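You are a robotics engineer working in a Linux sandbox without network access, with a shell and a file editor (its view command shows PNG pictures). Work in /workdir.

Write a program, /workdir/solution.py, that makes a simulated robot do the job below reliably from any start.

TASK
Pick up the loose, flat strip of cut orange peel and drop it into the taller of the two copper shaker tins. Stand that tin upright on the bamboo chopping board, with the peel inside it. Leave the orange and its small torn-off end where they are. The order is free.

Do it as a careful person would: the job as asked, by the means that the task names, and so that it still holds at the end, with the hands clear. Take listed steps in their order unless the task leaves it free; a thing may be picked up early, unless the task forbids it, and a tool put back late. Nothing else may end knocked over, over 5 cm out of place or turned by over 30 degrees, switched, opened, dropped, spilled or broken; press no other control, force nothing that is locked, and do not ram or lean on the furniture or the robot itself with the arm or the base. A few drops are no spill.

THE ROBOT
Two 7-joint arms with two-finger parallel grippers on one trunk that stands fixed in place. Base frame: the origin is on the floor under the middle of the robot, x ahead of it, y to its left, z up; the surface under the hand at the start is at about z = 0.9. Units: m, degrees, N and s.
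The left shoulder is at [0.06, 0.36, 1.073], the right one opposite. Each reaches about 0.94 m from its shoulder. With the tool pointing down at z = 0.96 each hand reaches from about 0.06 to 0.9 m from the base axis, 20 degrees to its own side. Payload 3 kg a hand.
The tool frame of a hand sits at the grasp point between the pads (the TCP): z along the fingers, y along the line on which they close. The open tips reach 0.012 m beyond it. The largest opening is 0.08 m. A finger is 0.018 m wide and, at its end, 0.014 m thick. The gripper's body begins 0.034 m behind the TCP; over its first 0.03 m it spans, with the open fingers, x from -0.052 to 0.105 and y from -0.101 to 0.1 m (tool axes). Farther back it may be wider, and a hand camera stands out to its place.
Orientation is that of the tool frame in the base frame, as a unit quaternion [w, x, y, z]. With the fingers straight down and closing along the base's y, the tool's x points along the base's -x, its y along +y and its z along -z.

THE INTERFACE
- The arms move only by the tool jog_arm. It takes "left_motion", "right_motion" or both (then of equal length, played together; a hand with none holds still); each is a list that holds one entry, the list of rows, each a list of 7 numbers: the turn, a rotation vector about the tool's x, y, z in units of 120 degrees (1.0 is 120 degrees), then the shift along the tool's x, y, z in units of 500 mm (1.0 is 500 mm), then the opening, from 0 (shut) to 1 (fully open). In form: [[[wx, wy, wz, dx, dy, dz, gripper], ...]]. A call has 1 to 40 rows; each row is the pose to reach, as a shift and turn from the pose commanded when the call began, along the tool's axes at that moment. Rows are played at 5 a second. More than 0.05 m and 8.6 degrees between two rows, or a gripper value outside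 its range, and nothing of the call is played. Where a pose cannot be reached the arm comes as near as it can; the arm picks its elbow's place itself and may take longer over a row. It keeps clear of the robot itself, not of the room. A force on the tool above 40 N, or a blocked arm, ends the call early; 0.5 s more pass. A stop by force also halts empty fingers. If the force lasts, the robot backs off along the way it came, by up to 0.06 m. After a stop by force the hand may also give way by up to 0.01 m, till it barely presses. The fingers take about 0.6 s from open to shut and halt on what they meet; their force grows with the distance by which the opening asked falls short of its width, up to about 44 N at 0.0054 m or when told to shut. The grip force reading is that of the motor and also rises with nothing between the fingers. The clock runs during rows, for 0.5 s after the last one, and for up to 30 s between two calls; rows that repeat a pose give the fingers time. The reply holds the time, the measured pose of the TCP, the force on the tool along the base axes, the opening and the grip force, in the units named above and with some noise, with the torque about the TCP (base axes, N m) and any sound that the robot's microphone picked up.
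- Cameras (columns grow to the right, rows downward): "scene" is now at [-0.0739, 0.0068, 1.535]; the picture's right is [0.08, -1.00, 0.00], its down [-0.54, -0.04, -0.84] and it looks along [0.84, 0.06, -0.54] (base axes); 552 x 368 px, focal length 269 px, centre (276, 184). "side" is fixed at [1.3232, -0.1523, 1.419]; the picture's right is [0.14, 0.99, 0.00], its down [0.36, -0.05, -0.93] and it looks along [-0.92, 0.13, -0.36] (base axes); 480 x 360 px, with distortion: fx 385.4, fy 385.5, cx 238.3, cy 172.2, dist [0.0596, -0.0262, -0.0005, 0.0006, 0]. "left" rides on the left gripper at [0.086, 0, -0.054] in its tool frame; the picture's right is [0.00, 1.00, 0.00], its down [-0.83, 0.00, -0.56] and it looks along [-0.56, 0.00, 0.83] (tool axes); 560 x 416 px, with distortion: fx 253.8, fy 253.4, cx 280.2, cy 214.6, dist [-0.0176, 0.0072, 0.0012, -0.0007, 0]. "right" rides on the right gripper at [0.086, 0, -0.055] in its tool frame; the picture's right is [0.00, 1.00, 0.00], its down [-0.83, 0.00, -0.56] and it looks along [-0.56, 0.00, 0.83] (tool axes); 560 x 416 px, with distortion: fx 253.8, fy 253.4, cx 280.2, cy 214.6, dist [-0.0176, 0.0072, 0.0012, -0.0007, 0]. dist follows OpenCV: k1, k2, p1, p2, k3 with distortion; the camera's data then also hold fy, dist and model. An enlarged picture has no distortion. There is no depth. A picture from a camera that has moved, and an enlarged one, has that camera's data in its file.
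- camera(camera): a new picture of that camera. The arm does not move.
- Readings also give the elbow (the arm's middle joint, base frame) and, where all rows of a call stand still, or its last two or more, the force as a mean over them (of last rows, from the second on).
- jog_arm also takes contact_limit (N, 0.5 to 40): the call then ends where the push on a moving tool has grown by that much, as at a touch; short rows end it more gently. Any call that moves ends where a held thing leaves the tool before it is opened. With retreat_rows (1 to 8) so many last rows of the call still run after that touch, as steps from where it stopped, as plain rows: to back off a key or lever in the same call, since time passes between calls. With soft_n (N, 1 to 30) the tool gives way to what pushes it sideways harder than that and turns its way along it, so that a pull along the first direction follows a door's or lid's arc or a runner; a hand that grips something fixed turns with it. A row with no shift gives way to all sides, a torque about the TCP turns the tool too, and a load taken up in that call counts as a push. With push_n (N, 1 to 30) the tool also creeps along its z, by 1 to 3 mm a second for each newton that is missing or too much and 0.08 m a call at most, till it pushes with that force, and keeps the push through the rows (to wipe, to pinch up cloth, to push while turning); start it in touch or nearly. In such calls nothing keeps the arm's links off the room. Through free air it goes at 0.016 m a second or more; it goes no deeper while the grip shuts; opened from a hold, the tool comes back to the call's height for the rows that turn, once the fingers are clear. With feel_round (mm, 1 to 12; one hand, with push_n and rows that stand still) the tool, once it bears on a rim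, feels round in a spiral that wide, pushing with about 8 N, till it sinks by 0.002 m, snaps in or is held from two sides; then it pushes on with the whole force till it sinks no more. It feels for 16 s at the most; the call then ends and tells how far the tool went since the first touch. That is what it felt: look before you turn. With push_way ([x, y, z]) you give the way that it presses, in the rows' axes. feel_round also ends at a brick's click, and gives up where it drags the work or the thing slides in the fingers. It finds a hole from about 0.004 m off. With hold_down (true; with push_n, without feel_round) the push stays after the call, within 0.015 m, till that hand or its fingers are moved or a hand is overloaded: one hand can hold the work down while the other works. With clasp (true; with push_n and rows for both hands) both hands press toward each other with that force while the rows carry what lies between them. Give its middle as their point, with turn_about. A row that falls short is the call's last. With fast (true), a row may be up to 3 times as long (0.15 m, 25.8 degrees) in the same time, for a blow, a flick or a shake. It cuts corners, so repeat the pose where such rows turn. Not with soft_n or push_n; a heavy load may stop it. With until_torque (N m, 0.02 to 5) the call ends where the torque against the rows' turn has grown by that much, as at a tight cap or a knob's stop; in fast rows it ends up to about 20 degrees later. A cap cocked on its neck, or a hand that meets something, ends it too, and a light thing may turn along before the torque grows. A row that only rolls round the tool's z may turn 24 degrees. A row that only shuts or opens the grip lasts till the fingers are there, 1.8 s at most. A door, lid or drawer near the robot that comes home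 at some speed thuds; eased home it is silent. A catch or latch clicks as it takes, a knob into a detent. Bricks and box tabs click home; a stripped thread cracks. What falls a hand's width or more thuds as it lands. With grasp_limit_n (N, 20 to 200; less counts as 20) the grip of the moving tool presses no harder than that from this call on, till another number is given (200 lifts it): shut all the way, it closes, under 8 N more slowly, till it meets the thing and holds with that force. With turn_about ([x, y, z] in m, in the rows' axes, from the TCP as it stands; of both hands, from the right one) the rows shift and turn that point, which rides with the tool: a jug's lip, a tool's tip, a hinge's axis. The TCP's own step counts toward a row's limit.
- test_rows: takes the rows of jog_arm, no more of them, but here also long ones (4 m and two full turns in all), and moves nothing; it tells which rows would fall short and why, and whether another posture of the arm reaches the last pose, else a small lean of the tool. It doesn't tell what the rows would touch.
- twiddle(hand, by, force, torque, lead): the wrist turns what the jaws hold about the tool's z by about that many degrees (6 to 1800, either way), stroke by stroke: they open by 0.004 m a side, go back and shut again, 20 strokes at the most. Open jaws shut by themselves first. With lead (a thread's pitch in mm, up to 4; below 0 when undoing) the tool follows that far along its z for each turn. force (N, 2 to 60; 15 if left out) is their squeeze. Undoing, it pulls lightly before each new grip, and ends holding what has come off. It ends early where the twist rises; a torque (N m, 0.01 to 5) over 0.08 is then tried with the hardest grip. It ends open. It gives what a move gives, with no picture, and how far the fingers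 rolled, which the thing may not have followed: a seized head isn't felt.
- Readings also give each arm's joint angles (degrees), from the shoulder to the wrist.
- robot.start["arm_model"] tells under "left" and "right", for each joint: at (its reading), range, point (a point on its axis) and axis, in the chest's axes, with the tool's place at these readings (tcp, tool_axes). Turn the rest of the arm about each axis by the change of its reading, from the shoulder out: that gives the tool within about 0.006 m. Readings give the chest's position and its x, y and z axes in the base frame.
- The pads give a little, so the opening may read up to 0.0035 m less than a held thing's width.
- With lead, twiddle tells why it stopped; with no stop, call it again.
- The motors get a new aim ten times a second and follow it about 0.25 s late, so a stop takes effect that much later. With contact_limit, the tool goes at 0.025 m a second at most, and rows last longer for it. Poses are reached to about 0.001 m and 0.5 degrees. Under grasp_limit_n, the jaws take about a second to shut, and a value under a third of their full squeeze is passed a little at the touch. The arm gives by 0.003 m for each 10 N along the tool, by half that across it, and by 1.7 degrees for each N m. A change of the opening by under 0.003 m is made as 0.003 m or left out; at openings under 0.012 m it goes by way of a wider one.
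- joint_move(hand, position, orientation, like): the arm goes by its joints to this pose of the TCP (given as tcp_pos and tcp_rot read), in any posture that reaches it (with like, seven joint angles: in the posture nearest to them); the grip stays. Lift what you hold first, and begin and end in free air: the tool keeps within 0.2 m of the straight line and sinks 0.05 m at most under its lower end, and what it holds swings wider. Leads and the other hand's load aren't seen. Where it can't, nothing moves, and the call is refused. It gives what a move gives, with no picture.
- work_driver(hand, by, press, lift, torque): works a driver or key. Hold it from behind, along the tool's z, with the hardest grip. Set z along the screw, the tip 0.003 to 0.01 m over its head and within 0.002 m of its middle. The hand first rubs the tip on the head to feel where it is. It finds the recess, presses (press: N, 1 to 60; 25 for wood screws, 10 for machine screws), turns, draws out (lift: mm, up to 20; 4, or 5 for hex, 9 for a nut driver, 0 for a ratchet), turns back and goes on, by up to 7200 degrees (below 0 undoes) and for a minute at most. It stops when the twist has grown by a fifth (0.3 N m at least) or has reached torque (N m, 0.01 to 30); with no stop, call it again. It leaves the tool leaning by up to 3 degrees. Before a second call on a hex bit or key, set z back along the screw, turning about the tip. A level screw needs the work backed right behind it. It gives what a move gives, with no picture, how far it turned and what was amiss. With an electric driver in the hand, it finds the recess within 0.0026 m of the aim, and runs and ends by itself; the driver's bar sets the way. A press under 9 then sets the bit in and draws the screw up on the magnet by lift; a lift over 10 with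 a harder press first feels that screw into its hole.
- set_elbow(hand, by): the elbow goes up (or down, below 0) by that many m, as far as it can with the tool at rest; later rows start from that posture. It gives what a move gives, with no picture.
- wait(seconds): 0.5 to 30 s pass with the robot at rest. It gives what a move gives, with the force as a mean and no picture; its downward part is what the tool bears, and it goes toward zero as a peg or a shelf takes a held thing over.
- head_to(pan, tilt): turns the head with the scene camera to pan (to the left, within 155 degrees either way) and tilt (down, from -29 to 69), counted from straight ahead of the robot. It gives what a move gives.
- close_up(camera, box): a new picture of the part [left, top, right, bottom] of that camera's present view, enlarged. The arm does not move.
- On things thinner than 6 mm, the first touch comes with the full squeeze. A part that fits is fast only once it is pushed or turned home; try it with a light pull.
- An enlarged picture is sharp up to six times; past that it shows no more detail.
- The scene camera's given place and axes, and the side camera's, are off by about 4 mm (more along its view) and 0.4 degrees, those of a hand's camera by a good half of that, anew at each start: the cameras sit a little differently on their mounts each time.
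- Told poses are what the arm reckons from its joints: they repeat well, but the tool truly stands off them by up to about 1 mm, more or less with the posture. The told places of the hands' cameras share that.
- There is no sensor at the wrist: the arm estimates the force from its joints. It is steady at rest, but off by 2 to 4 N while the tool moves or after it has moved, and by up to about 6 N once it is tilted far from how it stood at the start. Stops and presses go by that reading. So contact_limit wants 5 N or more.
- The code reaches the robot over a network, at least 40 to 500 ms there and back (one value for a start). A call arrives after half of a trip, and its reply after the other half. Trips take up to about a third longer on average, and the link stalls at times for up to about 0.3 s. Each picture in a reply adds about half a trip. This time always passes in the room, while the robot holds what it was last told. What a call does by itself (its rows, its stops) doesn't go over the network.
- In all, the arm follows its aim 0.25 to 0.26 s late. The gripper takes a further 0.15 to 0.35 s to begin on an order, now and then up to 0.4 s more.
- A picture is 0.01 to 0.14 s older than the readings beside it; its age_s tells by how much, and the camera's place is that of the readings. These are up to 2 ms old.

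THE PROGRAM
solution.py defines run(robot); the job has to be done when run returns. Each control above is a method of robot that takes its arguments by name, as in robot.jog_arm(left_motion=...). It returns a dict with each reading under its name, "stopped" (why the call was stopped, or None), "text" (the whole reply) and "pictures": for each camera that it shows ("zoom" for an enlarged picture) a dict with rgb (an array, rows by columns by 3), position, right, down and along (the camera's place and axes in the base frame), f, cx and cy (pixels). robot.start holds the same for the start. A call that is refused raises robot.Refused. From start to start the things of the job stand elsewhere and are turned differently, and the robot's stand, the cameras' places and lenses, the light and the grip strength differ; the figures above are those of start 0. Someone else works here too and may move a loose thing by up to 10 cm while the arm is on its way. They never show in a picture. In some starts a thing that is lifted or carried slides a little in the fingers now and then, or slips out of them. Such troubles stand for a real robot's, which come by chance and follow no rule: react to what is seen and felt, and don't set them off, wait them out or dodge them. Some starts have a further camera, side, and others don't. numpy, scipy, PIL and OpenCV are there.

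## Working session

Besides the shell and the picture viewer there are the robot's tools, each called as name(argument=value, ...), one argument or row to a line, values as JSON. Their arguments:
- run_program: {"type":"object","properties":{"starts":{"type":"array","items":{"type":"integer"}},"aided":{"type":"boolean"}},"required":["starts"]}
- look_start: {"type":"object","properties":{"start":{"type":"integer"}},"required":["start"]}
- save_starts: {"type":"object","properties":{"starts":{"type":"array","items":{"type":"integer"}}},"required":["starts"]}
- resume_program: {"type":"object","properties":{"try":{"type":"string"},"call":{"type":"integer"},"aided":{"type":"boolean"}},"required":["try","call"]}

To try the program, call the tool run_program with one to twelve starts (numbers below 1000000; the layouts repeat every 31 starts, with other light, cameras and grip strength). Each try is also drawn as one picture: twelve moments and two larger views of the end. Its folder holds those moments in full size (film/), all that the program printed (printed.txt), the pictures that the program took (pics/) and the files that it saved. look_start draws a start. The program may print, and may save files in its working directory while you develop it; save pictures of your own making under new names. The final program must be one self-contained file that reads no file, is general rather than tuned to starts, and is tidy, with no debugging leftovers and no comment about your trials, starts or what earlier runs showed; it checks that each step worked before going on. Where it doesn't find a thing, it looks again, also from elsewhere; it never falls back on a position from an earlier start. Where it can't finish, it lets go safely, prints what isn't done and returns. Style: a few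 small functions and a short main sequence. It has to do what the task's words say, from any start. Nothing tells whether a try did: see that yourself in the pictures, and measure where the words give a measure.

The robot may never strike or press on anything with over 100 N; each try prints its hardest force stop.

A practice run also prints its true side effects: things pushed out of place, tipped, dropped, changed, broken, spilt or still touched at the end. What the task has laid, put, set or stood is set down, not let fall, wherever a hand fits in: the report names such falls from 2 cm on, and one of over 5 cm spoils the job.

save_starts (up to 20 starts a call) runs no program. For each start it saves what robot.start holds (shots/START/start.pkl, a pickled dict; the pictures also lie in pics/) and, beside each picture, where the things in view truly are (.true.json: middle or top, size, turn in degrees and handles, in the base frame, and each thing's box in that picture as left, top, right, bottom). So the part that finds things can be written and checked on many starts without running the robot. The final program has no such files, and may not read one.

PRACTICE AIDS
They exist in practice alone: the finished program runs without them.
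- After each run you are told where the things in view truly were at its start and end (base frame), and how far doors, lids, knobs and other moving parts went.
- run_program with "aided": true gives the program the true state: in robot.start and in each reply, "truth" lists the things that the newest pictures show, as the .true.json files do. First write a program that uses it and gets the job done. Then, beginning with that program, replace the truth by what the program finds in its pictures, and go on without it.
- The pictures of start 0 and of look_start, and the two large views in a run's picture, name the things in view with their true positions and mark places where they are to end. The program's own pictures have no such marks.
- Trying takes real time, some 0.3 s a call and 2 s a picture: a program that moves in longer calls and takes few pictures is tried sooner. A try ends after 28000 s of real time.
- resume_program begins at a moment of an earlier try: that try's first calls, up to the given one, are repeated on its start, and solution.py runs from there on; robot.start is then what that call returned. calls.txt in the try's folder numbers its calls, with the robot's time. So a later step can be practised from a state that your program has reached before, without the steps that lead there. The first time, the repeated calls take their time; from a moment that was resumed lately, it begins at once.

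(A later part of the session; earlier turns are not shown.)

run_program(
  starts=[104,112,113,114,115,116,117,118,119,120,121,122],
)

```text
start 104: the program ran to its end; ended at 126 s after 71 calls; force stops 0; side effects: tin large is still touched; picture: runs/040_start104/film.png
truly, at the start (base frame, m): orange peel middle [0.651, 0.101, 0.923]; large copper shaker tin middle [0.505, -0.219, 0.988], turned -130.0 degrees; chopping board top [0.578, 0.092, 0.918], turned 88.0 degrees; cork stopper middle [0.7, -0.189, 1.158], turned 129.0 degrees; bitters cap middle [0.62, -0.196, 1.062], turned 112.0 degrees; cork stopper middle [0.804, -0.259, 1.158], turned 142.0 degrees; bitters bottle middle [0.62, -0.196, 0.984], turned 112.0 degrees; rye whiskey bottle middle [0.7, -0.189, 1.029], turned 129.0 degrees; gilt glass mug middle [0.636, -0.394, 0.946], turned 18.0 degrees; half-lifted orange peel middle [0.618, 0.113, 0.968], turned 90.0 degrees; part-peeled orange middle [0.591, 0.137, 0.955], turned 90.0 degrees; gilt rocks glass middle [0.485, -0.5, 0.946], turned 110.0 degrees; torn orange end middle [0.532, -0.117, 0.917], turned 90.0 degrees; wheat whiskey bottle middle [0.804, -0.259, 1.029], turned 142.0 degrees; tall copper jigger middle [0.6, -0.565, 0.961], turned 90.0 degrees
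truly, at the end (base frame, m): orange peel middle [0.534, 0.267, 1.139]; large copper shaker tin middle [0.524, 0.269, 1.193], turned -130.0 degrees; chopping board top [0.578, 0.092, 0.918], turned 88.0 degrees; cork stopper middle [0.7, -0.189, 1.158], turned 129.0 degrees; bitters cap middle [0.62, -0.196, 1.062], turned 112.0 degrees; cork stopper middle [0.804, -0.259, 1.158], turned 142.0 degrees; part-peeled orange middle [0.591, 0.137, 0.955], turned 90.0 degrees; half-lifted orange peel middle [0.618, 0.113, 0.968], turned 90.0 degrees; syrup pump middle [0.538, 0.6, 1.08], slid to -0.0 (shut 0.0, open 0.013); bitters bottle middle [0.62, -0.196, 0.984], turned 112.0 degrees; rye whiskey bottle middle [0.7, -0.189, 1.029], turned 129.0 degrees; bamboo chopping board middle [0.578, 0.092, 0.909], turned 88.0 degrees; gilt glass mug middle [0.636, -0.394, 0.946], turned 18.0 degrees; wheat whiskey bottle middle [0.804, -0.259, 1.029], turned 142.0 degrees; gilt rocks glass middle [0.485, -0.5, 0.946], turned 110.0 degrees
truly, parts that move: syrup pump slides from 0 (shut) to 13 (open) mm: -0 at the start, -0 to -0 on the way, -0 at the end
Not done: standing the tin on the board with the peel in it (the tall tin was not found).

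start 112: the program ran to its end; ended at 108 s after 63 calls; force stops 0; side effects: none; picture: runs/040_start112/film.png
truly, at the start (base frame, m): orange peel middle [0.701, 0.152, 0.923]; large copper shaker tin middle [0.515, -0.192, 0.988], turned -84.0 degrees; chopping board top [0.628, 0.143, 0.918], turned 88.0 degrees; cork stopper middle [0.75, -0.139, 1.158], turned 129.0 degrees; bitters cap middle [0.67, -0.145, 1.062], turned 112.0 degrees; half-lifted orange peel middle [0.668, 0.163, 0.968], turned 90.0 degrees; part-peeled orange middle [0.641, 0.188, 0.955], turned 90.0 degrees
truly, at the end (base frame, m): orange peel middle [0.547, 0.056, 0.936]; large copper shaker tin middle [0.548, 0.051, 1.007], turned -80.0 degrees; chopping board top [0.628, 0.143, 0.918], turned 88.0 degrees; cork stopper middle [0.75, -0.139, 1.158], turned 129.0 degrees; bitters cap middle [0.67, -0.145, 1.062], turned 112.0 degrees; part-peeled orange middle [0.641, 0.188, 0.955], turned 90.0 degrees; half-lifted orange peel middle [0.668, 0.163, 0.968], turned 90.0 degrees; cork stopper middle [0.854, -0.208, 1.158], turned 142.0 degrees; bamboo chopping board middle [0.628, 0.143, 0.909], turned 88.0 degrees; bitters bottle middle [0.67, -0.145, 0.984], turned 112.0 degrees; gilt rocks glass middle [0.535, -0.45, 0.946], turned 110.0 degrees; gilt glass mug middle [0.687, -0.344, 0.946], turned 18.0 degrees; syrup pump middle [0.588, 0.65, 1.08], slid to -0.0 (shut 0.0, open 0.013); rye whiskey bottle middle [0.75, -0.139, 1.029], turned 129.0 degrees; tall copper jigger middle [0.65, -0.515, 0.961], turned 90.0 degrees
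truly, parts that move: syrup pump slides from 0 (shut) to 13 (open) mm: -0 at the start, -0 to -0 on the way, -0 at the end
Done: the tall tin stands on the board with the peel inside it.

start 113: the program ran to its end; ended at 130 s after 79 calls; force stops 0; side effects: none; picture: runs/040_start113/film.png
truly, at the start (base frame, m): orange peel middle [0.651, 0.102, 0.923]; large copper shaker tin middle [0.473, -0.22, 0.988], turned -122.0 degrees; chopping board top [0.578, 0.093, 0.918], turned 88.0 degrees; cork stopper middle [0.7, -0.189, 1.158], turned 129.0 degrees; bitters cap middle [0.62, -0.195, 1.062], turned 112.0 degrees; cork stopper middle [0.804, -0.258, 1.158], turned 142.0 degrees; rye whiskey bottle middle [0.7, -0.189, 1.029], turned 129.0 degrees; bitters bottle middle [0.62, -0.195, 0.984], turned 112.0 degrees; half-lifted orange peel middle [0.618, 0.113, 0.968], turned 90.0 degrees; part-peeled orange middle [0.591, 0.138, 0.955], turned 90.0 degrees; gilt glass mug middle [0.637, -0.394, 0.946], turned 18.0 degrees; wheat whiskey bottle middle [0.804, -0.258, 1.029], turned 142.0 degrees; tall copper jigger middle [0.6, -0.565, 0.961], turned 90.0 degrees; gilt rocks glass middle [0.485, -0.5, 0.946], turned 110.0 degrees; bamboo chopping board middle [0.578, 0.093, 0.909], turned 88.0 degrees; torn orange end middle [0.532, -0.117, 0.917], turned 90.0 degrees
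truly, at the end (base frame, m): orange peel middle [0.51, -0.009, 0.936]; large copper shaker tin middle [0.508, -0.015, 1.007], turned -121.0 degrees; chopping board top [0.578, 0.093, 0.918], turned 88.0 degrees; cork stopper middle [0.7, -0.189, 1.158], turned 129.0 degrees; bitters cap middle [0.62, -0.195, 1.062], turned 112.0 degrees; cork stopper middle [0.804, -0.258, 1.158], turned 142.0 degrees; part-peeled orange middle [0.591, 0.138, 0.955], turned 90.0 degrees; half-lifted orange peel middle [0.618, 0.113, 0.968], turned 90.0 degrees; syrup pump middle [0.538, 0.6, 1.08], slid to -0.0 (shut 0.0, open 0.013); bitters bottle middle [0.62, -0.195, 0.984], turned 112.0 degrees; rye whiskey bottle middle [0.7, -0.189, 1.029], turned 129.0 degrees; bamboo chopping board middle [0.578, 0.093, 0.909], turned 88.0 degrees; gilt glass mug middle [0.637, -0.394, 0.946], turned 18.0 degrees; wheat whiskey bottle middle [0.804, -0.258, 1.029], turned 142.0 degrees; gilt rocks glass middle [0.485, -0.5, 0.946], turned 110.0 degrees
truly, parts that move: syrup pump slides from 0 (shut) to 13 (open) mm: -0 at the start, -0 to -0 on the way, -0 at the end
Done: the tall tin stands on the board with the peel inside it.

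start 114: the program ran to its end; ended at 118 s after 62 calls; force stops 0; side effects: none; picture: runs/040_start114/film.png
truly, at the start (base frame, m): orange peel middle [0.651, 0.202, 0.923]; large copper shaker tin middle [0.479, -0.107, 0.988], turned 81.0 degrees; chopping board top [0.578, 0.193, 0.918], turned 88.0 degrees; cork stopper middle [0.7, -0.089, 1.158], turned 129.0 degrees; bitters cap middle [0.62, -0.095, 1.062], turned 112.0 degrees; cork stopper middle [0.804, -0.158, 1.158], turned 142.0 degrees; bitters bottle middle [0.62, -0.095, 0.984], turned 112.0 degrees; rye whiskey bottle middle [0.7, -0.089, 1.029], turned 129.0 degrees; gilt glass mug middle [0.637, -0.294, 0.946], turned 18.0 degrees; wheat whiskey bottle middle [0.804, -0.158, 1.029], turned 142.0 degrees; gilt rocks glass middle [0.485, -0.4, 0.946], turned 110.0 degrees; torn orange end middle [0.532, -0.017, 0.917], turned 90.0 degrees; tall copper jigger middle [0.6, -0.465, 0.961], turned 90.0 degrees; part-peeled orange middle [0.591, 0.238, 0.955], turned 90.0 degrees; half-lifted orange peel middle [0.618, 0.213, 0.968], turned 90.0 degrees
truly, at the end (base frame, m): orange peel middle [0.502, 0.093, 0.937]; large copper shaker tin middle [0.503, 0.086, 1.007], turned 77.0 degrees; chopping board top [0.578, 0.193, 0.918], turned 88.0 degrees; cork stopper middle [0.7, -0.089, 1.158], turned 129.0 degrees; half-lifted orange peel middle [0.618, 0.213, 0.968], turned 90.0 degrees; part-peeled orange middle [0.591, 0.238, 0.955], turned 90.0 degrees; bitters cap middle [0.62, -0.095, 1.062], turned 112.0 degrees; cork stopper middle [0.804, -0.158, 1.158], turned 142.0 degrees; bamboo chopping board middle [0.578, 0.193, 0.909], turned 88.0 degrees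; tall copper jigger middle [0.6, -0.465, 0.961], turned 90.0 degrees; gilt glass mug middle [0.637, -0.294, 0.946], turned 18.0 degrees; gilt rocks glass middle [0.485, -0.4, 0.946], turned 110.0 degrees; small copper shaker tin middle [0.475, -0.515, 0.964], turned 90.0 degrees; bitters bottle middle [0.62, -0.095, 0.984], turned 112.0 degrees; rye whiskey bottle middle [0.7, -0.089, 1.029], turned 129.0 degrees; black muddler middle [0.59, -0.575, 1.004], turned 90.0 degrees
Done: the tall tin stands on the board with the peel inside it.

start 115: the program ran to its end; ended at 132 s after 62 calls; force stops 0; side effects: none; picture: runs/040_start115/film.png
truly, at the start (base frame, m): orange peel middle [0.701, 0.151, 0.923]; large copper shaker tin middle [0.561, -0.21, 0.988], turned -88.0 degrees; chopping board top [0.628, 0.142, 0.918], turned 88.0 degrees; cork stopper middle [0.75, -0.139, 1.158], turned 129.0 degrees; bitters cap middle [0.67, -0.146, 1.062], turned 112.0 degrees; cork stopper middle [0.854, -0.209, 1.158], turned 142.0 degrees; bitters bottle middle [0.67, -0.146, 0.984], turned 112.0 degrees; gilt glass mug middle [0.686, -0.344, 0.946], turned 18.0 degrees; rye whiskey bottle middle [0.75, -0.139, 1.029], turned 129.0 degrees; tall copper jigger middle [0.65, -0.515, 0.961], turned 90.0 degrees; gilt rocks glass middle [0.535, -0.45, 0.946], turned 110.0 degrees
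truly, at the end (base frame, m): orange peel middle [0.56, 0.051, 0.936]; large copper shaker tin middle [0.559, 0.045, 1.007], turned -78.0 degrees; chopping board top [0.628, 0.142, 0.918], turned 88.0 degrees; cork stopper middle [0.75, -0.139, 1.158], turned 129.0 degrees; bitters cap middle [0.67, -0.146, 1.062], turned 112.0 degrees; part-peeled orange middle [0.641, 0.187, 0.955], turned 90.0 degrees; half-lifted orange peel middle [0.668, 0.163, 0.968], turned 90.0 degrees; cork stopper middle [0.854, -0.209, 1.158], turned 142.0 degrees; bamboo chopping board middle [0.628, 0.142, 0.909], turned 88.0 degrees; bitters bottle middle [0.67, -0.146, 0.984], turned 112.0 degrees; gilt rocks glass middle [0.535, -0.45, 0.946], turned 110.0 degrees; gilt glass mug middle [0.686, -0.344, 0.946], turned 18.0 degrees; syrup pump middle [0.588, 0.65, 1.08], slid to -0.0 (shut 0.0, open 0.013); rye whiskey bottle middle [0.75, -0.139, 1.029], turned 129.0 degrees; tall copper jigger middle [0.65, -0.515, 0.961], turned 90.0 degrees
truly, parts that move: syrup pump slides from 0 (shut) to 13 (open) mm: -0 at the start, -0 to -0 on the way, -0 at the end
Done: the tall tin stands on the board with the peel inside it.

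start 116: the program ran to its end; ended at 128 s after 78 calls; force stops 0; side effects: none; picture: runs/040_start116/film.png
truly, at the start (base frame, m): orange peel middle [0.651, 0.102, 0.923]; large copper shaker tin middle [0.49, -0.338, 0.988], turned -47.0 degrees; chopping board top [0.578, 0.093, 0.918], turned 88.0 degrees; cork stopper middle [0.7, -0.189, 1.158], turned 129.0 degrees; bitters cap middle [0.62, -0.195, 1.062], turned 112.0 degrees; half-lifted orange peel middle [0.618, 0.113, 0.968], turned 90.0 degrees; part-peeled orange middle [0.591, 0.138, 0.955], turned 90.0 degrees; cork stopper middle [0.804, -0.258, 1.158], turned 142.0 degrees; bamboo chopping board middle [0.578, 0.093, 0.909], turned 88.0 degrees; bitters bottle middle [0.62, -0.195, 0.984], turned 112.0 degrees; rye whiskey bottle middle [0.7, -0.189, 1.029], turned 129.0 degrees; torn orange end middle [0.532, -0.117, 0.917], turned 90.0 degrees
truly, at the end (base frame, m): orange peel middle [0.509, -0.01, 0.943]; large copper shaker tin middle [0.51, -0.011, 1.007], turned -40.0 degrees; chopping board top [0.578, 0.093, 0.918], turned 88.0 degrees; cork stopper middle [0.7, -0.189, 1.158], turned 129.0 degrees; bitters cap middle [0.62, -0.195, 1.062], turned 112.0 degrees; cork stopper middle [0.804, -0.258, 1.158], turned 142.0 degrees; part-peeled orange middle [0.591, 0.138, 0.955], turned 90.0 degrees; half-lifted orange peel middle [0.618, 0.113, 0.968], turned 90.0 degrees; syrup pump middle [0.538, 0.6, 1.08], slid to -0.0 (shut 0.0, open 0.013); bitters bottle middle [0.62, -0.195, 0.984], turned 112.0 degrees; rye whiskey bottle middle [0.7, -0.189, 1.029], turned 129.0 degrees; bamboo chopping board middle [0.578, 0.093, 0.909], turned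 88.0 degrees; gilt glass mug middle [0.637, -0.394, 0.946], turned 18.0 degrees; wheat whiskey bottle middle [0.804, -0.258, 1.029], turned 142.0 degrees; gilt rocks glass middle [0.485, -0.5, 0.946], turned 110.0 degrees
truly, parts that move: syrup pump slides from 0 (shut) to 13 (open) mm: -0 at the start, -0 to -0 on the way, -0 at the end
Done: the tall tin stands on the board with the peel inside it.

start 117: the program ran to its end; ended at 104 s after 62 calls; force stops 0; side effects: none; picture: runs/040_start117/film.png
truly, at the start (base frame, m): orange peel middle [0.701, 0.201, 0.923]; large copper shaker tin middle [0.574, -0.096, 0.988], turned -180.0 degrees; chopping board top [0.628, 0.192, 0.918], turned 88.0 degrees; cork stopper middle [0.75, -0.089, 1.158], turned 129.0 degrees; bitters cap middle [0.67, -0.096, 1.062], turned 112.0 degrees; part-peeled orange middle [0.641, 0.237, 0.955], turned 90.0 degrees; half-lifted orange peel middle [0.668, 0.213, 0.968], turned 90.0 degrees; cork stopper middle [0.854, -0.159, 1.158], turned 142.0 degrees
truly, at the end (base frame, m): orange peel middle [0.565, 0.089, 0.936]; large copper shaker tin middle [0.56, 0.084, 1.007], turned 178.0 degrees; chopping board top [0.628, 0.192, 0.918], turned 88.0 degrees; part-peeled orange middle [0.641, 0.237, 0.955], turned 90.0 degrees; half-lifted orange peel middle [0.668, 0.213, 0.968], turned 90.0 degrees; cork stopper middle [0.75, -0.089, 1.158], turned 129.0 degrees; bitters cap middle [0.67, -0.096, 1.062], turned 112.0 degrees; bamboo chopping board middle [0.628, 0.192, 0.909], turned 88.0 degrees; cork stopper middle [0.854, -0.159, 1.158], turned 142.0 degrees; gilt rocks glass middle [0.535, -0.4, 0.946], turned 110.0 degrees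; tall copper jigger middle [0.65, -0.465, 0.961], turned 90.0 degrees; small copper shaker tin middle [0.525, -0.515, 0.964], turned 90.0 degrees; gilt glass mug middle [0.686, -0.294, 0.946], turned 18.0 degrees; bitters bottle middle [0.67, -0.096, 0.984], turned 112.0 degrees
Done: the tall tin stands on the board with the peel inside it.

start 118: the program ran to its end; ended at 124 s after 61 calls; force stops 0; side effects: none; picture: runs/040_start118/film.png
truly, at the start (base frame, m): orange peel middle [0.651, 0.101, 0.923]; large copper shaker tin middle [0.49, -0.211, 0.988], turned -173.0 degrees; chopping board top [0.578, 0.092, 0.918], turned 88.0 degrees; cork stopper middle [0.7, -0.189, 1.158], turned 129.0 degrees; half-lifted orange peel middle [0.618, 0.113, 0.968], turned 90.0 degrees; part-peeled orange middle [0.591, 0.137, 0.955], turned 90.0 degrees; bitters cap middle [0.62, -0.196, 1.062], turned 112.0 degrees; cork stopper middle [0.804, -0.259, 1.158], turned 142.0 degrees; bamboo chopping board middle [0.578, 0.092, 0.909], turned 88.0 degrees; syrup pump middle [0.538, 0.6, 1.08], slid to -0.0 (shut 0.0, open 0.013); bitters bottle middle [0.62, -0.196, 0.984], turned 112.0 degrees
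truly, at the end (base frame, m): orange peel middle [0.51, -0.004, 0.937]; large copper shaker tin middle [0.506, -0.007, 1.007], turned 180.0 degrees; chopping board top [0.578, 0.092, 0.918], turned 88.0 degrees; cork stopper middle [0.7, -0.189, 1.158], turned 129.0 degrees; bitters cap middle [0.62, -0.196, 1.062], turned 112.0 degrees; cork stopper middle [0.804, -0.259, 1.158], turned 142.0 degrees; part-peeled orange middle [0.591, 0.137, 0.955], turned 90.0 degrees; half-lifted orange peel middle [0.618, 0.113, 0.968], turned 90.0 degrees; syrup pump middle [0.538, 0.6, 1.08], slid to -0.0 (shut 0.0, open 0.013); bitters bottle middle [0.62, -0.196, 0.984], turned 112.0 degrees; rye whiskey bottle middle [0.7, -0.189, 1.029], turned 129.0 degrees; bamboo chopping board middle [0.578, 0.092, 0.909], turned 88.0 degrees; gilt glass mug middle [0.636, -0.394, 0.946], turned 18.0 degrees; wheat whiskey bottle middle [0.804, -0.259, 1.029], turned 142.0 degrees; gilt rocks glass middle [0.485, -0.5, 0.946], turned 110.0 degrees
truly, parts that move: syrup pump slides from 0 (shut) to 13 (open) mm: -0 at the start, -0 to -0 on the way, -0 at the end
Done: the tall tin stands on the board with the peel inside it.

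start 119: the program ran to its end; ended at 97 s after 59 calls; force stops 0; side effects: none; picture: runs/040_start119/film.png
truly, at the start (base frame, m): orange peel middle [0.701, 0.151, 0.923]; large copper shaker tin middle [0.501, -0.17, 0.988], turned 98.0 degrees; chopping board top [0.628, 0.142, 0.918], turned 88.0 degrees; cork stopper middle [0.75, -0.139, 1.158], turned 129.0 degrees; bitters cap middle [0.67, -0.146, 1.062], turned 112.0 degrees
truly, at the end (base frame, m): orange peel middle [0.55, 0.038, 0.936]; large copper shaker tin middle [0.545, 0.037, 1.007], turned 104.0 degrees; chopping board top [0.628, 0.142, 0.918], turned 88.0 degrees; cork stopper middle [0.75, -0.139, 1.158], turned 129.0 degrees; bitters cap middle [0.67, -0.146, 1.062], turned 112.0 degrees; part-peeled orange middle [0.641, 0.187, 0.955], turned 90.0 degrees; half-lifted orange peel middle [0.668, 0.163, 0.968], turned 90.0 degrees; cork stopper middle [0.854, -0.209, 1.158], turned 142.0 degrees; bamboo chopping board middle [0.628, 0.142, 0.909], turned 88.0 degrees; bitters bottle middle [0.67, -0.146, 0.984], turned 112.0 degrees; gilt rocks glass middle [0.535, -0.45, 0.946], turned 110.0 degrees; syrup pump middle [0.588, 0.65, 1.08], slid to -0.0 (shut 0.0, open 0.013); gilt glass mug middle [0.686, -0.344, 0.946], turned 18.0 degrees; rye whiskey bottle middle [0.75, -0.139, 1.029], turned 129.0 degrees; tall copper jigger middle [0.65, -0.515, 0.961], turned 90.0 degrees
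truly, parts that move: syrup pump slides from 0 (shut) to 13 (open) mm: -0 at the start, -0 to -0 on the way, -0 at the end
Done: the tall tin stands on the board with the peel inside it.

start 120: the program ran to its end; ended at 447 s after 212 calls; force stops 1, the hardest at 45 N; side effects: none; picture: runs/040_start120/film.png
truly, at the start (base frame, m): orange peel middle [0.701, 0.201, 0.923]; large copper shaker tin middle [0.519, -0.238, 0.988], turned 55.0 degrees; chopping board top [0.628, 0.192, 0.918], turned 88.0 degrees; cork stopper middle [0.75, -0.089, 1.158], turned 129.0 degrees; bitters cap middle [0.67, -0.096, 1.062], turned 112.0 degrees; half-lifted orange peel middle [0.668, 0.213, 0.968], turned 90.0 degrees; part-peeled orange middle [0.641, 0.237, 0.955], turned 90.0 degrees; bamboo chopping board middle [0.628, 0.192, 0.909], turned 88.0 degrees; cork stopper middle [0.854, -0.159, 1.158], turned 142.0 degrees; gilt rocks glass middle [0.535, -0.4, 0.946], turned 110.0 degrees; small copper shaker tin middle [0.525, -0.515, 0.964], turned 90.0 degrees; torn orange end middle [0.582, -0.017, 0.917], turned 90.0 degrees; tall copper jigger middle [0.65, -0.465, 0.961], turned 90.0 degrees; gilt glass mug middle [0.686, -0.294, 0.946], turned 18.0 degrees
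truly, at the end (base frame, m): orange peel middle [0.545, 0.099, 0.936]; large copper shaker tin middle [0.543, 0.094, 1.007], turned 80.0 degrees; chopping board top [0.628, 0.192, 0.918], turned 88.0 degrees; part-peeled orange middle [0.641, 0.237, 0.955], turned 90.0 degrees; half-lifted orange peel middle [0.668, 0.213, 0.968], turned 90.0 degrees; cork stopper middle [0.75, -0.089, 1.158], turned 129.0 degrees; bitters cap middle [0.67, -0.096, 1.062], turned 112.0 degrees; bamboo chopping board middle [0.628, 0.192, 0.909], turned 88.0 degrees; cork stopper middle [0.854, -0.159, 1.158], turned 142.0 degrees; gilt rocks glass middle [0.535, -0.4, 0.946], turned 110.0 degrees; tall copper jigger middle [0.65, -0.465, 0.961], turned 90.0 degrees; small copper shaker tin middle [0.525, -0.515, 0.964], turned 90.0 degrees; gilt glass mug middle [0.694, -0.296, 0.946], turned 17.0 degrees; bitters bottle middle [0.67, -0.096, 0.984], turned 112.0 degrees
Done: the tall tin stands on the board with the peel inside it.

start 121: the program ran to its end; ended at 107 s after 63 calls; force stops 0; side effects: none; picture: runs/040_start121/film.png
truly, at the start (base frame, m): orange peel middle [0.651, 0.151, 0.923]; large copper shaker tin middle [0.49, -0.295, 0.988], turned -80.0 degrees; chopping board top [0.578, 0.142, 0.918], turned 88.0 degrees; cork stopper middle [0.7, -0.139, 1.158], turned 129.0 degrees; cork stopper middle [0.804, -0.209, 1.158], turned 142.0 degrees; bitters cap middle [0.62, -0.146, 1.062], turned 112.0 degrees; rye whiskey bottle middle [0.7, -0.139, 1.029], turned 129.0 degrees; bitters bottle middle [0.62, -0.146, 0.984], turned 112.0 degrees; gilt glass mug middle [0.636, -0.344, 0.946], turned 18.0 degrees; wheat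 whiskey bottle middle [0.804, -0.209, 1.029], turned 142.0 degrees; tall copper jigger middle [0.6, -0.515, 0.961], turned 90.0 degrees; gilt rocks glass middle [0.485, -0.45, 0.946], turned 110.0 degrees; torn orange end middle [0.532, -0.067, 0.917], turned 90.0 degrees; small copper shaker tin middle [0.475, -0.565, 0.964], turned 90.0 degrees
truly, at the end (base frame, m): orange peel middle [0.515, 0.043, 0.937]; large copper shaker tin middle [0.51, 0.038, 1.007], turned -78.0 degrees; chopping board top [0.578, 0.142, 0.918], turned 88.0 degrees; cork stopper middle [0.7, -0.139, 1.158], turned 129.0 degrees; bitters cap middle [0.62, -0.146, 1.062], turned 112.0 degrees; part-peeled orange middle [0.591, 0.187, 0.955], turned 90.0 degrees; half-lifted orange peel middle [0.618, 0.163, 0.968], turned 90.0 degrees; cork stopper middle [0.804, -0.209, 1.158], turned 142.0 degrees; bamboo chopping board middle [0.578, 0.142, 0.909], turned 88.0 degrees; bitters bottle middle [0.62, -0.146, 0.984], turned 112.0 degrees; rye whiskey bottle middle [0.7, -0.139, 1.029], turned 129.0 degrees; gilt glass mug middle [0.636, -0.344, 0.946], turned 18.0 degrees; syrup pump middle [0.538, 0.65, 1.08], slid to -0.0 (shut 0.0, open 0.013); gilt rocks glass middle [0.485, -0.45, 0.946], turned 110.0 degrees; tall copper jigger middle [0.6, -0.515, 0.961], turned 90.0 degrees; wheat whiskey bottle middle [0.804, -0.209, 1.029], turned 142.0 degrees
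truly, parts that move: syrup pump slides from 0 (shut) to 13 (open) mm: -0 at the start, -0 to -0 on the way, -0 at the end
Done: the tall tin stands on the board with the peel inside it.

start 122: the program ran to its end; ended at 148 s after 78 calls; force stops 0; side effects: none; picture: runs/040_start122/film.png
truly, at the start (base frame, m): orange peel middle [0.701, 0.152, 0.923]; large copper shaker tin middle [0.552, -0.284, 0.988], turned 174.0 degrees; chopping board top [0.628, 0.143, 0.918], turned 88.0 degrees; cork stopper middle [0.75, -0.139, 1.158], turned 129.0 degrees; bitters cap middle [0.67, -0.145, 1.062], turned 112.0 degrees; cork stopper middle [0.854, -0.208, 1.158], turned 142.0 degrees; half-lifted orange peel middle [0.668, 0.163, 0.968], turned 90.0 degrees; part-peeled orange middle [0.641, 0.188, 0.955], turned 90.0 degrees; gilt glass mug middle [0.687, -0.344, 0.946], turned 18.0 degrees; tall copper jigger middle [0.65, -0.515, 0.961], turned 90.0 degrees; gilt rocks glass middle [0.535, -0.45, 0.946], turned 110.0 degrees; bitters bottle middle [0.67, -0.145, 0.984], turned 112.0 degrees; rye whiskey bottle middle [0.75, -0.139, 1.029], turned 129.0 degrees; small copper shaker tin middle [0.525, -0.565, 0.964], turned 90.0 degrees; bamboo chopping board middle [0.628, 0.143, 0.909], turned 88.0 degrees; wheat whiskey bottle middle [0.854, -0.208, 1.029], turned 142.0 degrees
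truly, at the end (base frame, m): orange peel middle [0.571, 0.063, 0.955]; large copper shaker tin middle [0.556, 0.05, 1.007], turned 178.0 degrees; chopping board top [0.628, 0.143, 0.918], turned 88.0 degrees; cork stopper middle [0.75, -0.139, 1.158], turned 129.0 degrees; bitters cap middle [0.67, -0.145, 1.062], turned 112.0 degrees; part-peeled orange middle [0.641, 0.188, 0.955], turned 90.0 degrees; half-lifted orange peel middle [0.668, 0.163, 0.968], turned 90.0 degrees; cork stopper middle [0.854, -0.208, 1.158], turned 142.0 degrees; bamboo chopping board middle [0.628, 0.143, 0.909], turned 88.0 degrees; bitters bottle middle [0.67, -0.145, 0.984], turned 112.0 degrees; gilt rocks glass middle [0.535, -0.45, 0.946], turned 110.0 degrees; gilt glass mug middle [0.687, -0.344, 0.946], turned 18.0 degrees; syrup pump middle [0.588, 0.65, 1.08], slid to -0.0 (shut 0.0, open 0.013); rye whiskey bottle middle [0.75, -0.139, 1.029], turned 129.0 degrees; tall copper jigger middle [0.65, -0.515, 0.961], turned 90.0 degrees
truly, parts that move: syrup pump slides from 0 (shut) to 13 (open) mm: -0 at the start, -0 to -0 on the way, -0 at the end
Done: the tall tin stands on the board with the peel inside it.
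```

View /workdir/runs/040_start104/film.png

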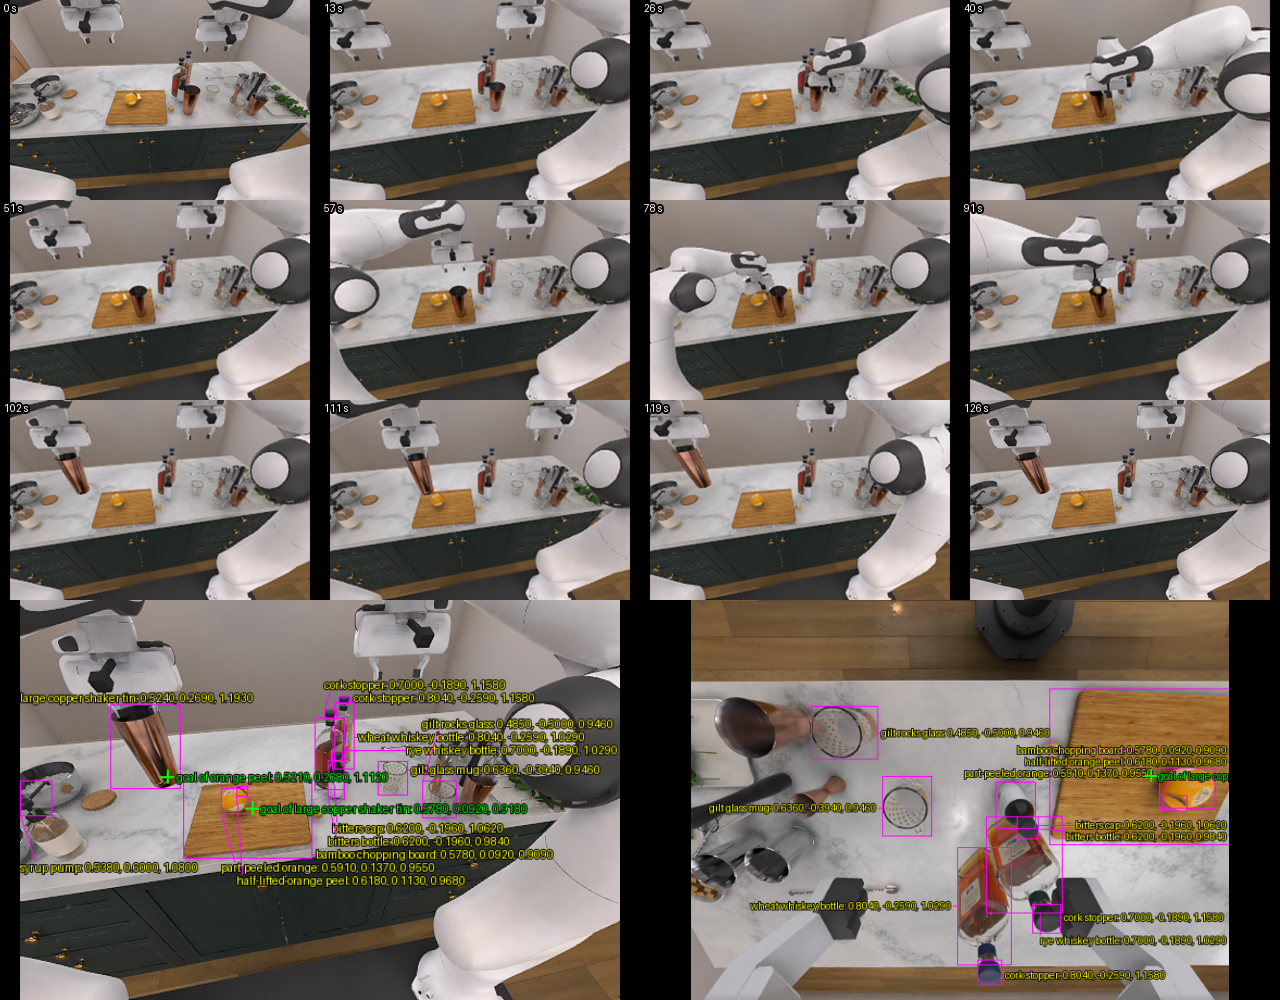

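```bash
cd /workdir; sed -n 28,72p runs/040_start104/calls.txt | tr '\n' ';'; ls runs/040_start104/pics | grep png | tr '\n' ' '
```

```text
28 51.8 s camera;29 52.1 s camera;30 54.7 s test_rows;31 57.4 s jog_arm;32 57.6 s camera;33 59.4 s jog_arm;34 59.6 s camera;35 61.7 s jog_arm;36 62.0 s camera;37 62.5 s test_rows;38 62.8 s test_rows;39 64.7 s jog_arm;40 72.6 s jog_arm;41 78.3 s jog_arm;42 79.8 s jog_arm;43 81.5 s jog_arm;44 82.8 s jog_arm;45 84.0 s jog_arm;46 85.3 s jog_arm;47 87.8 s jog_arm;48 90.8 s jog_arm;49 91.0 s camera;50 94.0 s jog_arm;51 94.2 s camera;52 96.2 s jog_arm;53 97.4 s head_to;54 98.8 s jog_arm;55 101.7 s jog_arm;56 103.0 s jog_arm;57 103.2 s camera;58 103.5 s camera;59 103.9 s camera;60 109.0 s jog_arm;61 110.7 s jog_arm;62 110.9 s camera;63 111.2 s camera;64 111.5 s camera;65 116.9 s jog_arm;66 119.2 s jog_arm;67 119.4 s camera;68 119.8 s camera;69 120.1 s camera;70 124.8 s jog_arm;71 126.1 s jog_arm;000_left.png 000_right.png 000_scene.png 000_side.png 004_left.png 005_right.png 006_scene.png 008_left.png 012_right.png 015_right.png 034_left.png 035_right.png 036_scene.png 040_left.png 042_left.png 044_left.png 062_left.png 064_left.png 072_left.png 073_right.png 074_scene.png 078_left.png 079_right.png 080_scene.png 084_left.png 085_right.png 086_scene.png 
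```

View /workdir/runs/040_start120/film.png

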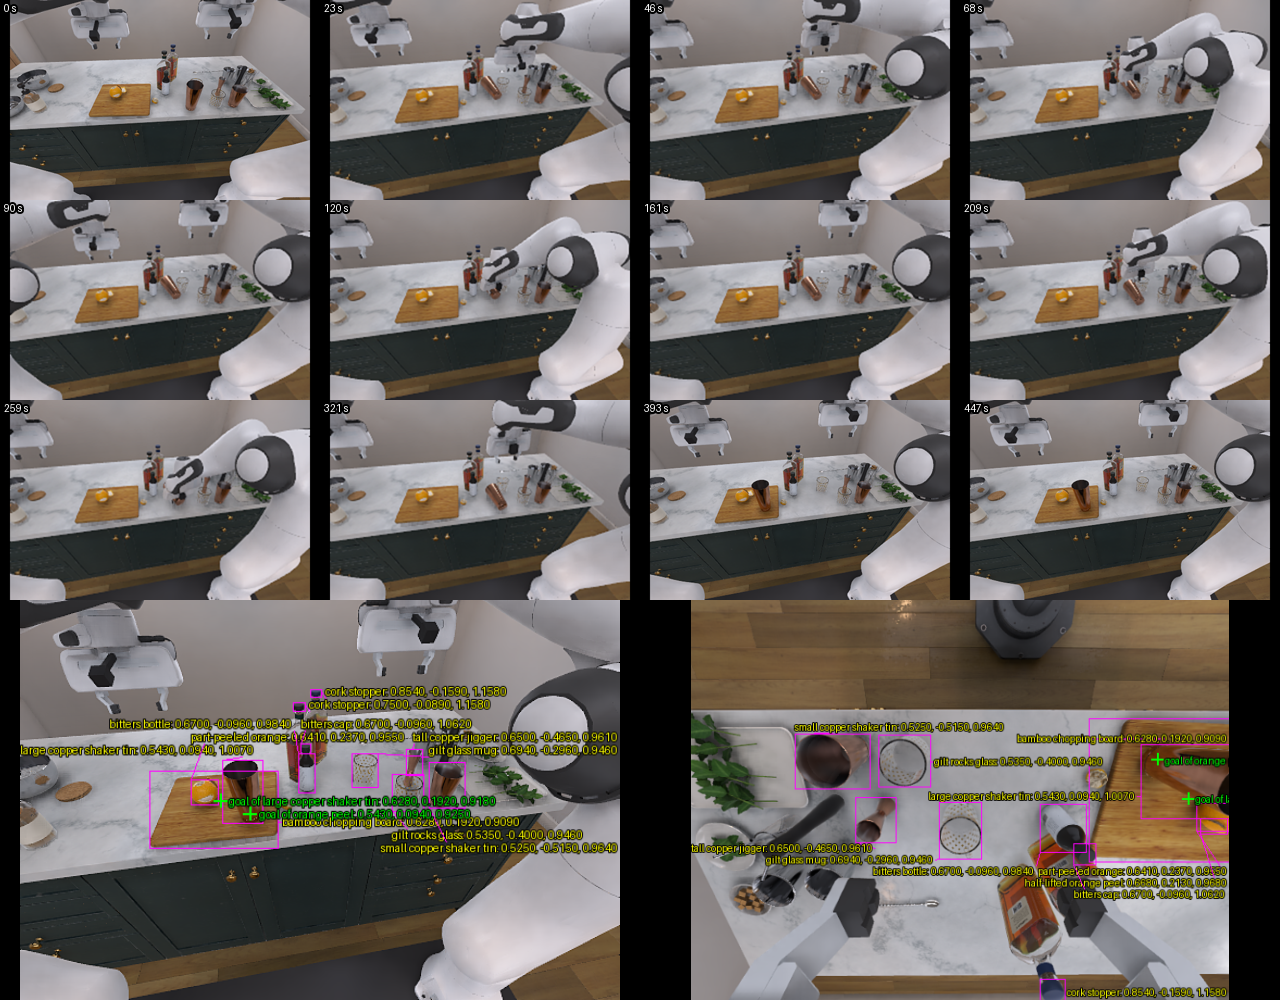

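```bash
cd /workdir; cat runs/040_start120/printed.txt; awk '{printf "%s:%s:%s ", $1,$2,$4}' runs/040_start120/calls.txt | sed 's/jog_arm/j/g; s/camera/C/g; s/test_rows/t/g'; echo; ls runs/040_start120/pics | grep png | tr '\n' ' '; cat dev/main.py dev/wrap.py > solution.py
```

```text
Done: the tall tin stands on the board with the peel inside it.
1:1.1:head_to 2:2.5:j 3:3.8:j 4:3.8:C 5:4.0:C 6:4.2:C 7:8.1:j 8:8.2:C 9:10.8:j 10:12.4:j 11:12.5:C 12:18.1:j 13:18.2:C 14:19.8:j 15:21.0:j 16:22.1:head_to 17:23.3:j 18:25.1:j 19:25.2:C 20:25.4:C 21:25.5:C 22:30.9:j 23:31.0:C 24:34.7:j 25:36.9:j 26:37.0:C 27:41.6:j 28:46.2:j 29:48.8:j 30:51.2:j 31:55.9:j 32:57.4:j 33:59.5:j 34:61.9:j 35:63.1:j 36:66.2:j 37:67.4:j 38:68.5:j 39:69.7:j 40:71.5:j 41:73.3:j 42:77.9:j 43:79.0:head_to 44:80.6:j 45:84.6:j 46:84.7:C 47:84.8:C 48:85.0:C 49:89.9:j 50:90.0:C 51:93.0:j 52:95.6:j 53:95.7:C 54:100.3:j 55:105.0:j 56:107.5:j 57:109.9:j 58:113.1:j 59:116.5:j 60:118.2:j 61:119.8:j 62:121.9:j 63:123.0:j 64:123.7:j 65:125.5:j 66:126.9:j 67:130.3:j 68:133.2:j 69:135.1:j 70:136.2:j 71:138.1:j 72:139.9:j 73:144.4:j 74:145.6:head_to 75:147.3:j 76:151.6:j 77:151.7:C 78:151.8:C 79:151.9:C 80:157.1:j 81:157.2:C 82:160.9:j 83:163.2:j 84:163.3:C 85:168.0:j 86:172.6:j 87:175.2:j 88:177.6:j 89:184.2:j 90:185.6:j 91:187.2:j 92:190.0:j 93:191.6:j 94:193.4:j 95:196.8:j 96:203.0:j 97:204.4:j 98:206.0:j 99:207.2:j 100:209.1:j 101:211.1:j 102:212.9:j 103:214.3:j 104:218.9:j 105:220.0:head_to 106:222.3:j 107:226.5:j 108:226.6:C 109:226.8:C 110:226.9:C 111:231.8:j 112:231.9:C 113:235.5:j 114:237.5:j 115:237.7:C 116:242.3:j 117:246.9:j 118:249.5:j 119:251.9:j 120:258.5:j 121:259.8:j 122:261.6:j 123:264.4:j 124:266.0:j 125:267.8:j 126:271.2:j 127:277.6:j 128:279.0:j 129:280.9:j 130:282.1:j 131:284.0:j 132:286.2:j 133:288.0:j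 134:289.2:j 135:293.8:j 136:294.9:head_to 137:297.3:j 138:301.3:j 139:301.4:C 140:301.5:C 141:301.7:C 142:306.6:j 143:306.6:C 144:309.6:j 145:311.4:j 146:311.5:C 147:316.1:j 148:320.5:j 149:323.1:j 150:325.4:j 151:329.1:j 152:333.6:j 153:334.9:j 154:336.6:j 155:339.4:j 156:340.8:j 157:342.6:j 158:346.1:j 159:352.3:j 160:353.6:j 161:355.2:j 162:356.4:j 163:359.8:j 164:364.3:j 165:369.1:j 166:372.1:j 167:374.0:j 168:375.9:j 169:377.0:j 170:378.8:j 171:381.0:j 172:385.8:j 173:386.9:head_to 174:388.7:j 175:392.7:j 176:392.8:C 177:393.0:C 178:393.1:C 179:395.6:t 180:397.8:j 181:397.9:C 182:399.4:j 183:399.5:C 184:401.6:j 185:401.7:C 186:402.1:t 187:402.2:t 188:403.5:j 189:411.3:j 190:416.7:j 191:418.1:j 192:419.6:j 193:420.8:j 194:422.3:j 195:424.7:j 196:427.3:j 197:427.4:C 198:430.2:j 199:430.3:C 200:432.1:j 201:433.2:head_to 202:434.4:j 203:437.3:j 204:438.5:j 205:438.6:C 206:438.7:C 207:438.9:C 208:441.4:t 209:443.7:j 210:443.8:C 211:446.2:j 212:447.4:j 
000_left.png 000_right.png 000_scene.png 000_side.png 004_left.png 005_right.png 006_scene.png 008_left.png 012_right.png 015_right.png 022_left.png 023_right.png 024_scene.png 027_left.png 031_right.png 058_left.png 059_right.png 060_scene.png 062_left.png 067_right.png 097_left.png 098_right.png 099_scene.png 101_left.png 105_right.png 134_left.png 135_right.png 136_scene.png 138_left.png 141_right.png 169_left.png 170_right.png 171_scene.png 173_left.png 176_right.png 210_left.png 211_right.png 212_scene.png 215_left.png 217_left.png 219_left.png 232_left.png 234_left.png 240_left.png 241_right.png 243_scene.png 246_left.png 
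```

resume_program(
  try="040_start120",
  call=15,
  aided=true,
)

```text
start 120: the program ran to its end; ended at 387 s after 173 calls; force stops 0; side effects: none; picture: runs/041_start120/film.png
truly, at the start (base frame, m): orange peel middle [0.701, 0.201, 0.923]; large copper shaker tin middle [0.519, -0.238, 0.988], turned 55.0 degrees; chopping board top [0.628, 0.192, 0.918], turned 88.0 degrees; cork stopper middle [0.75, -0.089, 1.158], turned 129.0 degrees; bitters cap middle [0.67, -0.096, 1.062], turned 112.0 degrees; half-lifted orange peel middle [0.668, 0.213, 0.968], turned 90.0 degrees; part-peeled orange middle [0.641, 0.237, 0.955], turned 90.0 degrees; bamboo chopping board middle [0.628, 0.192, 0.909], turned 88.0 degrees; cork stopper middle [0.854, -0.159, 1.158], turned 142.0 degrees; gilt rocks glass middle [0.535, -0.4, 0.946], turned 110.0 degrees; small copper shaker tin middle [0.525, -0.515, 0.964], turned 90.0 degrees; torn orange end middle [0.582, -0.017, 0.917], turned 90.0 degrees; tall copper jigger middle [0.65, -0.465, 0.961], turned 90.0 degrees; gilt glass mug middle [0.686, -0.294, 0.946], turned 18.0 degrees
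truly, at the end (base frame, m): orange peel middle [0.551, 0.101, 0.936]; large copper shaker tin middle [0.551, 0.096, 1.007], turned 81.0 degrees; chopping board top [0.628, 0.192, 0.918], turned 88.0 degrees; part-peeled orange middle [0.641, 0.237, 0.955], turned 90.0 degrees; half-lifted orange peel middle [0.668, 0.213, 0.968], turned 90.0 degrees; cork stopper middle [0.75, -0.089, 1.158], turned 129.0 degrees; bitters cap middle [0.67, -0.096, 1.062], turned 112.0 degrees; bamboo chopping board middle [0.628, 0.192, 0.909], turned 88.0 degrees; cork stopper middle [0.854, -0.159, 1.158], turned 142.0 degrees; gilt rocks glass middle [0.535, -0.4, 0.946], turned 110.0 degrees; tall copper jigger middle [0.65, -0.465, 0.961], turned 90.0 degrees; small copper shaker tin middle [0.525, -0.515, 0.964], turned 90.0 degrees; gilt glass mug middle [0.697, -0.297, 0.946], turned 19.0 degrees; bitters bottle middle [0.67, -0.096, 0.984], turned 112.0 degrees
truly, parts that move: syrup pump slides from 0 (shut) to 13 (open) mm: -0 at the start, -0 to -0 on the way, -0 at the end
Done: the tall tin stands on the board with the peel inside it.
```

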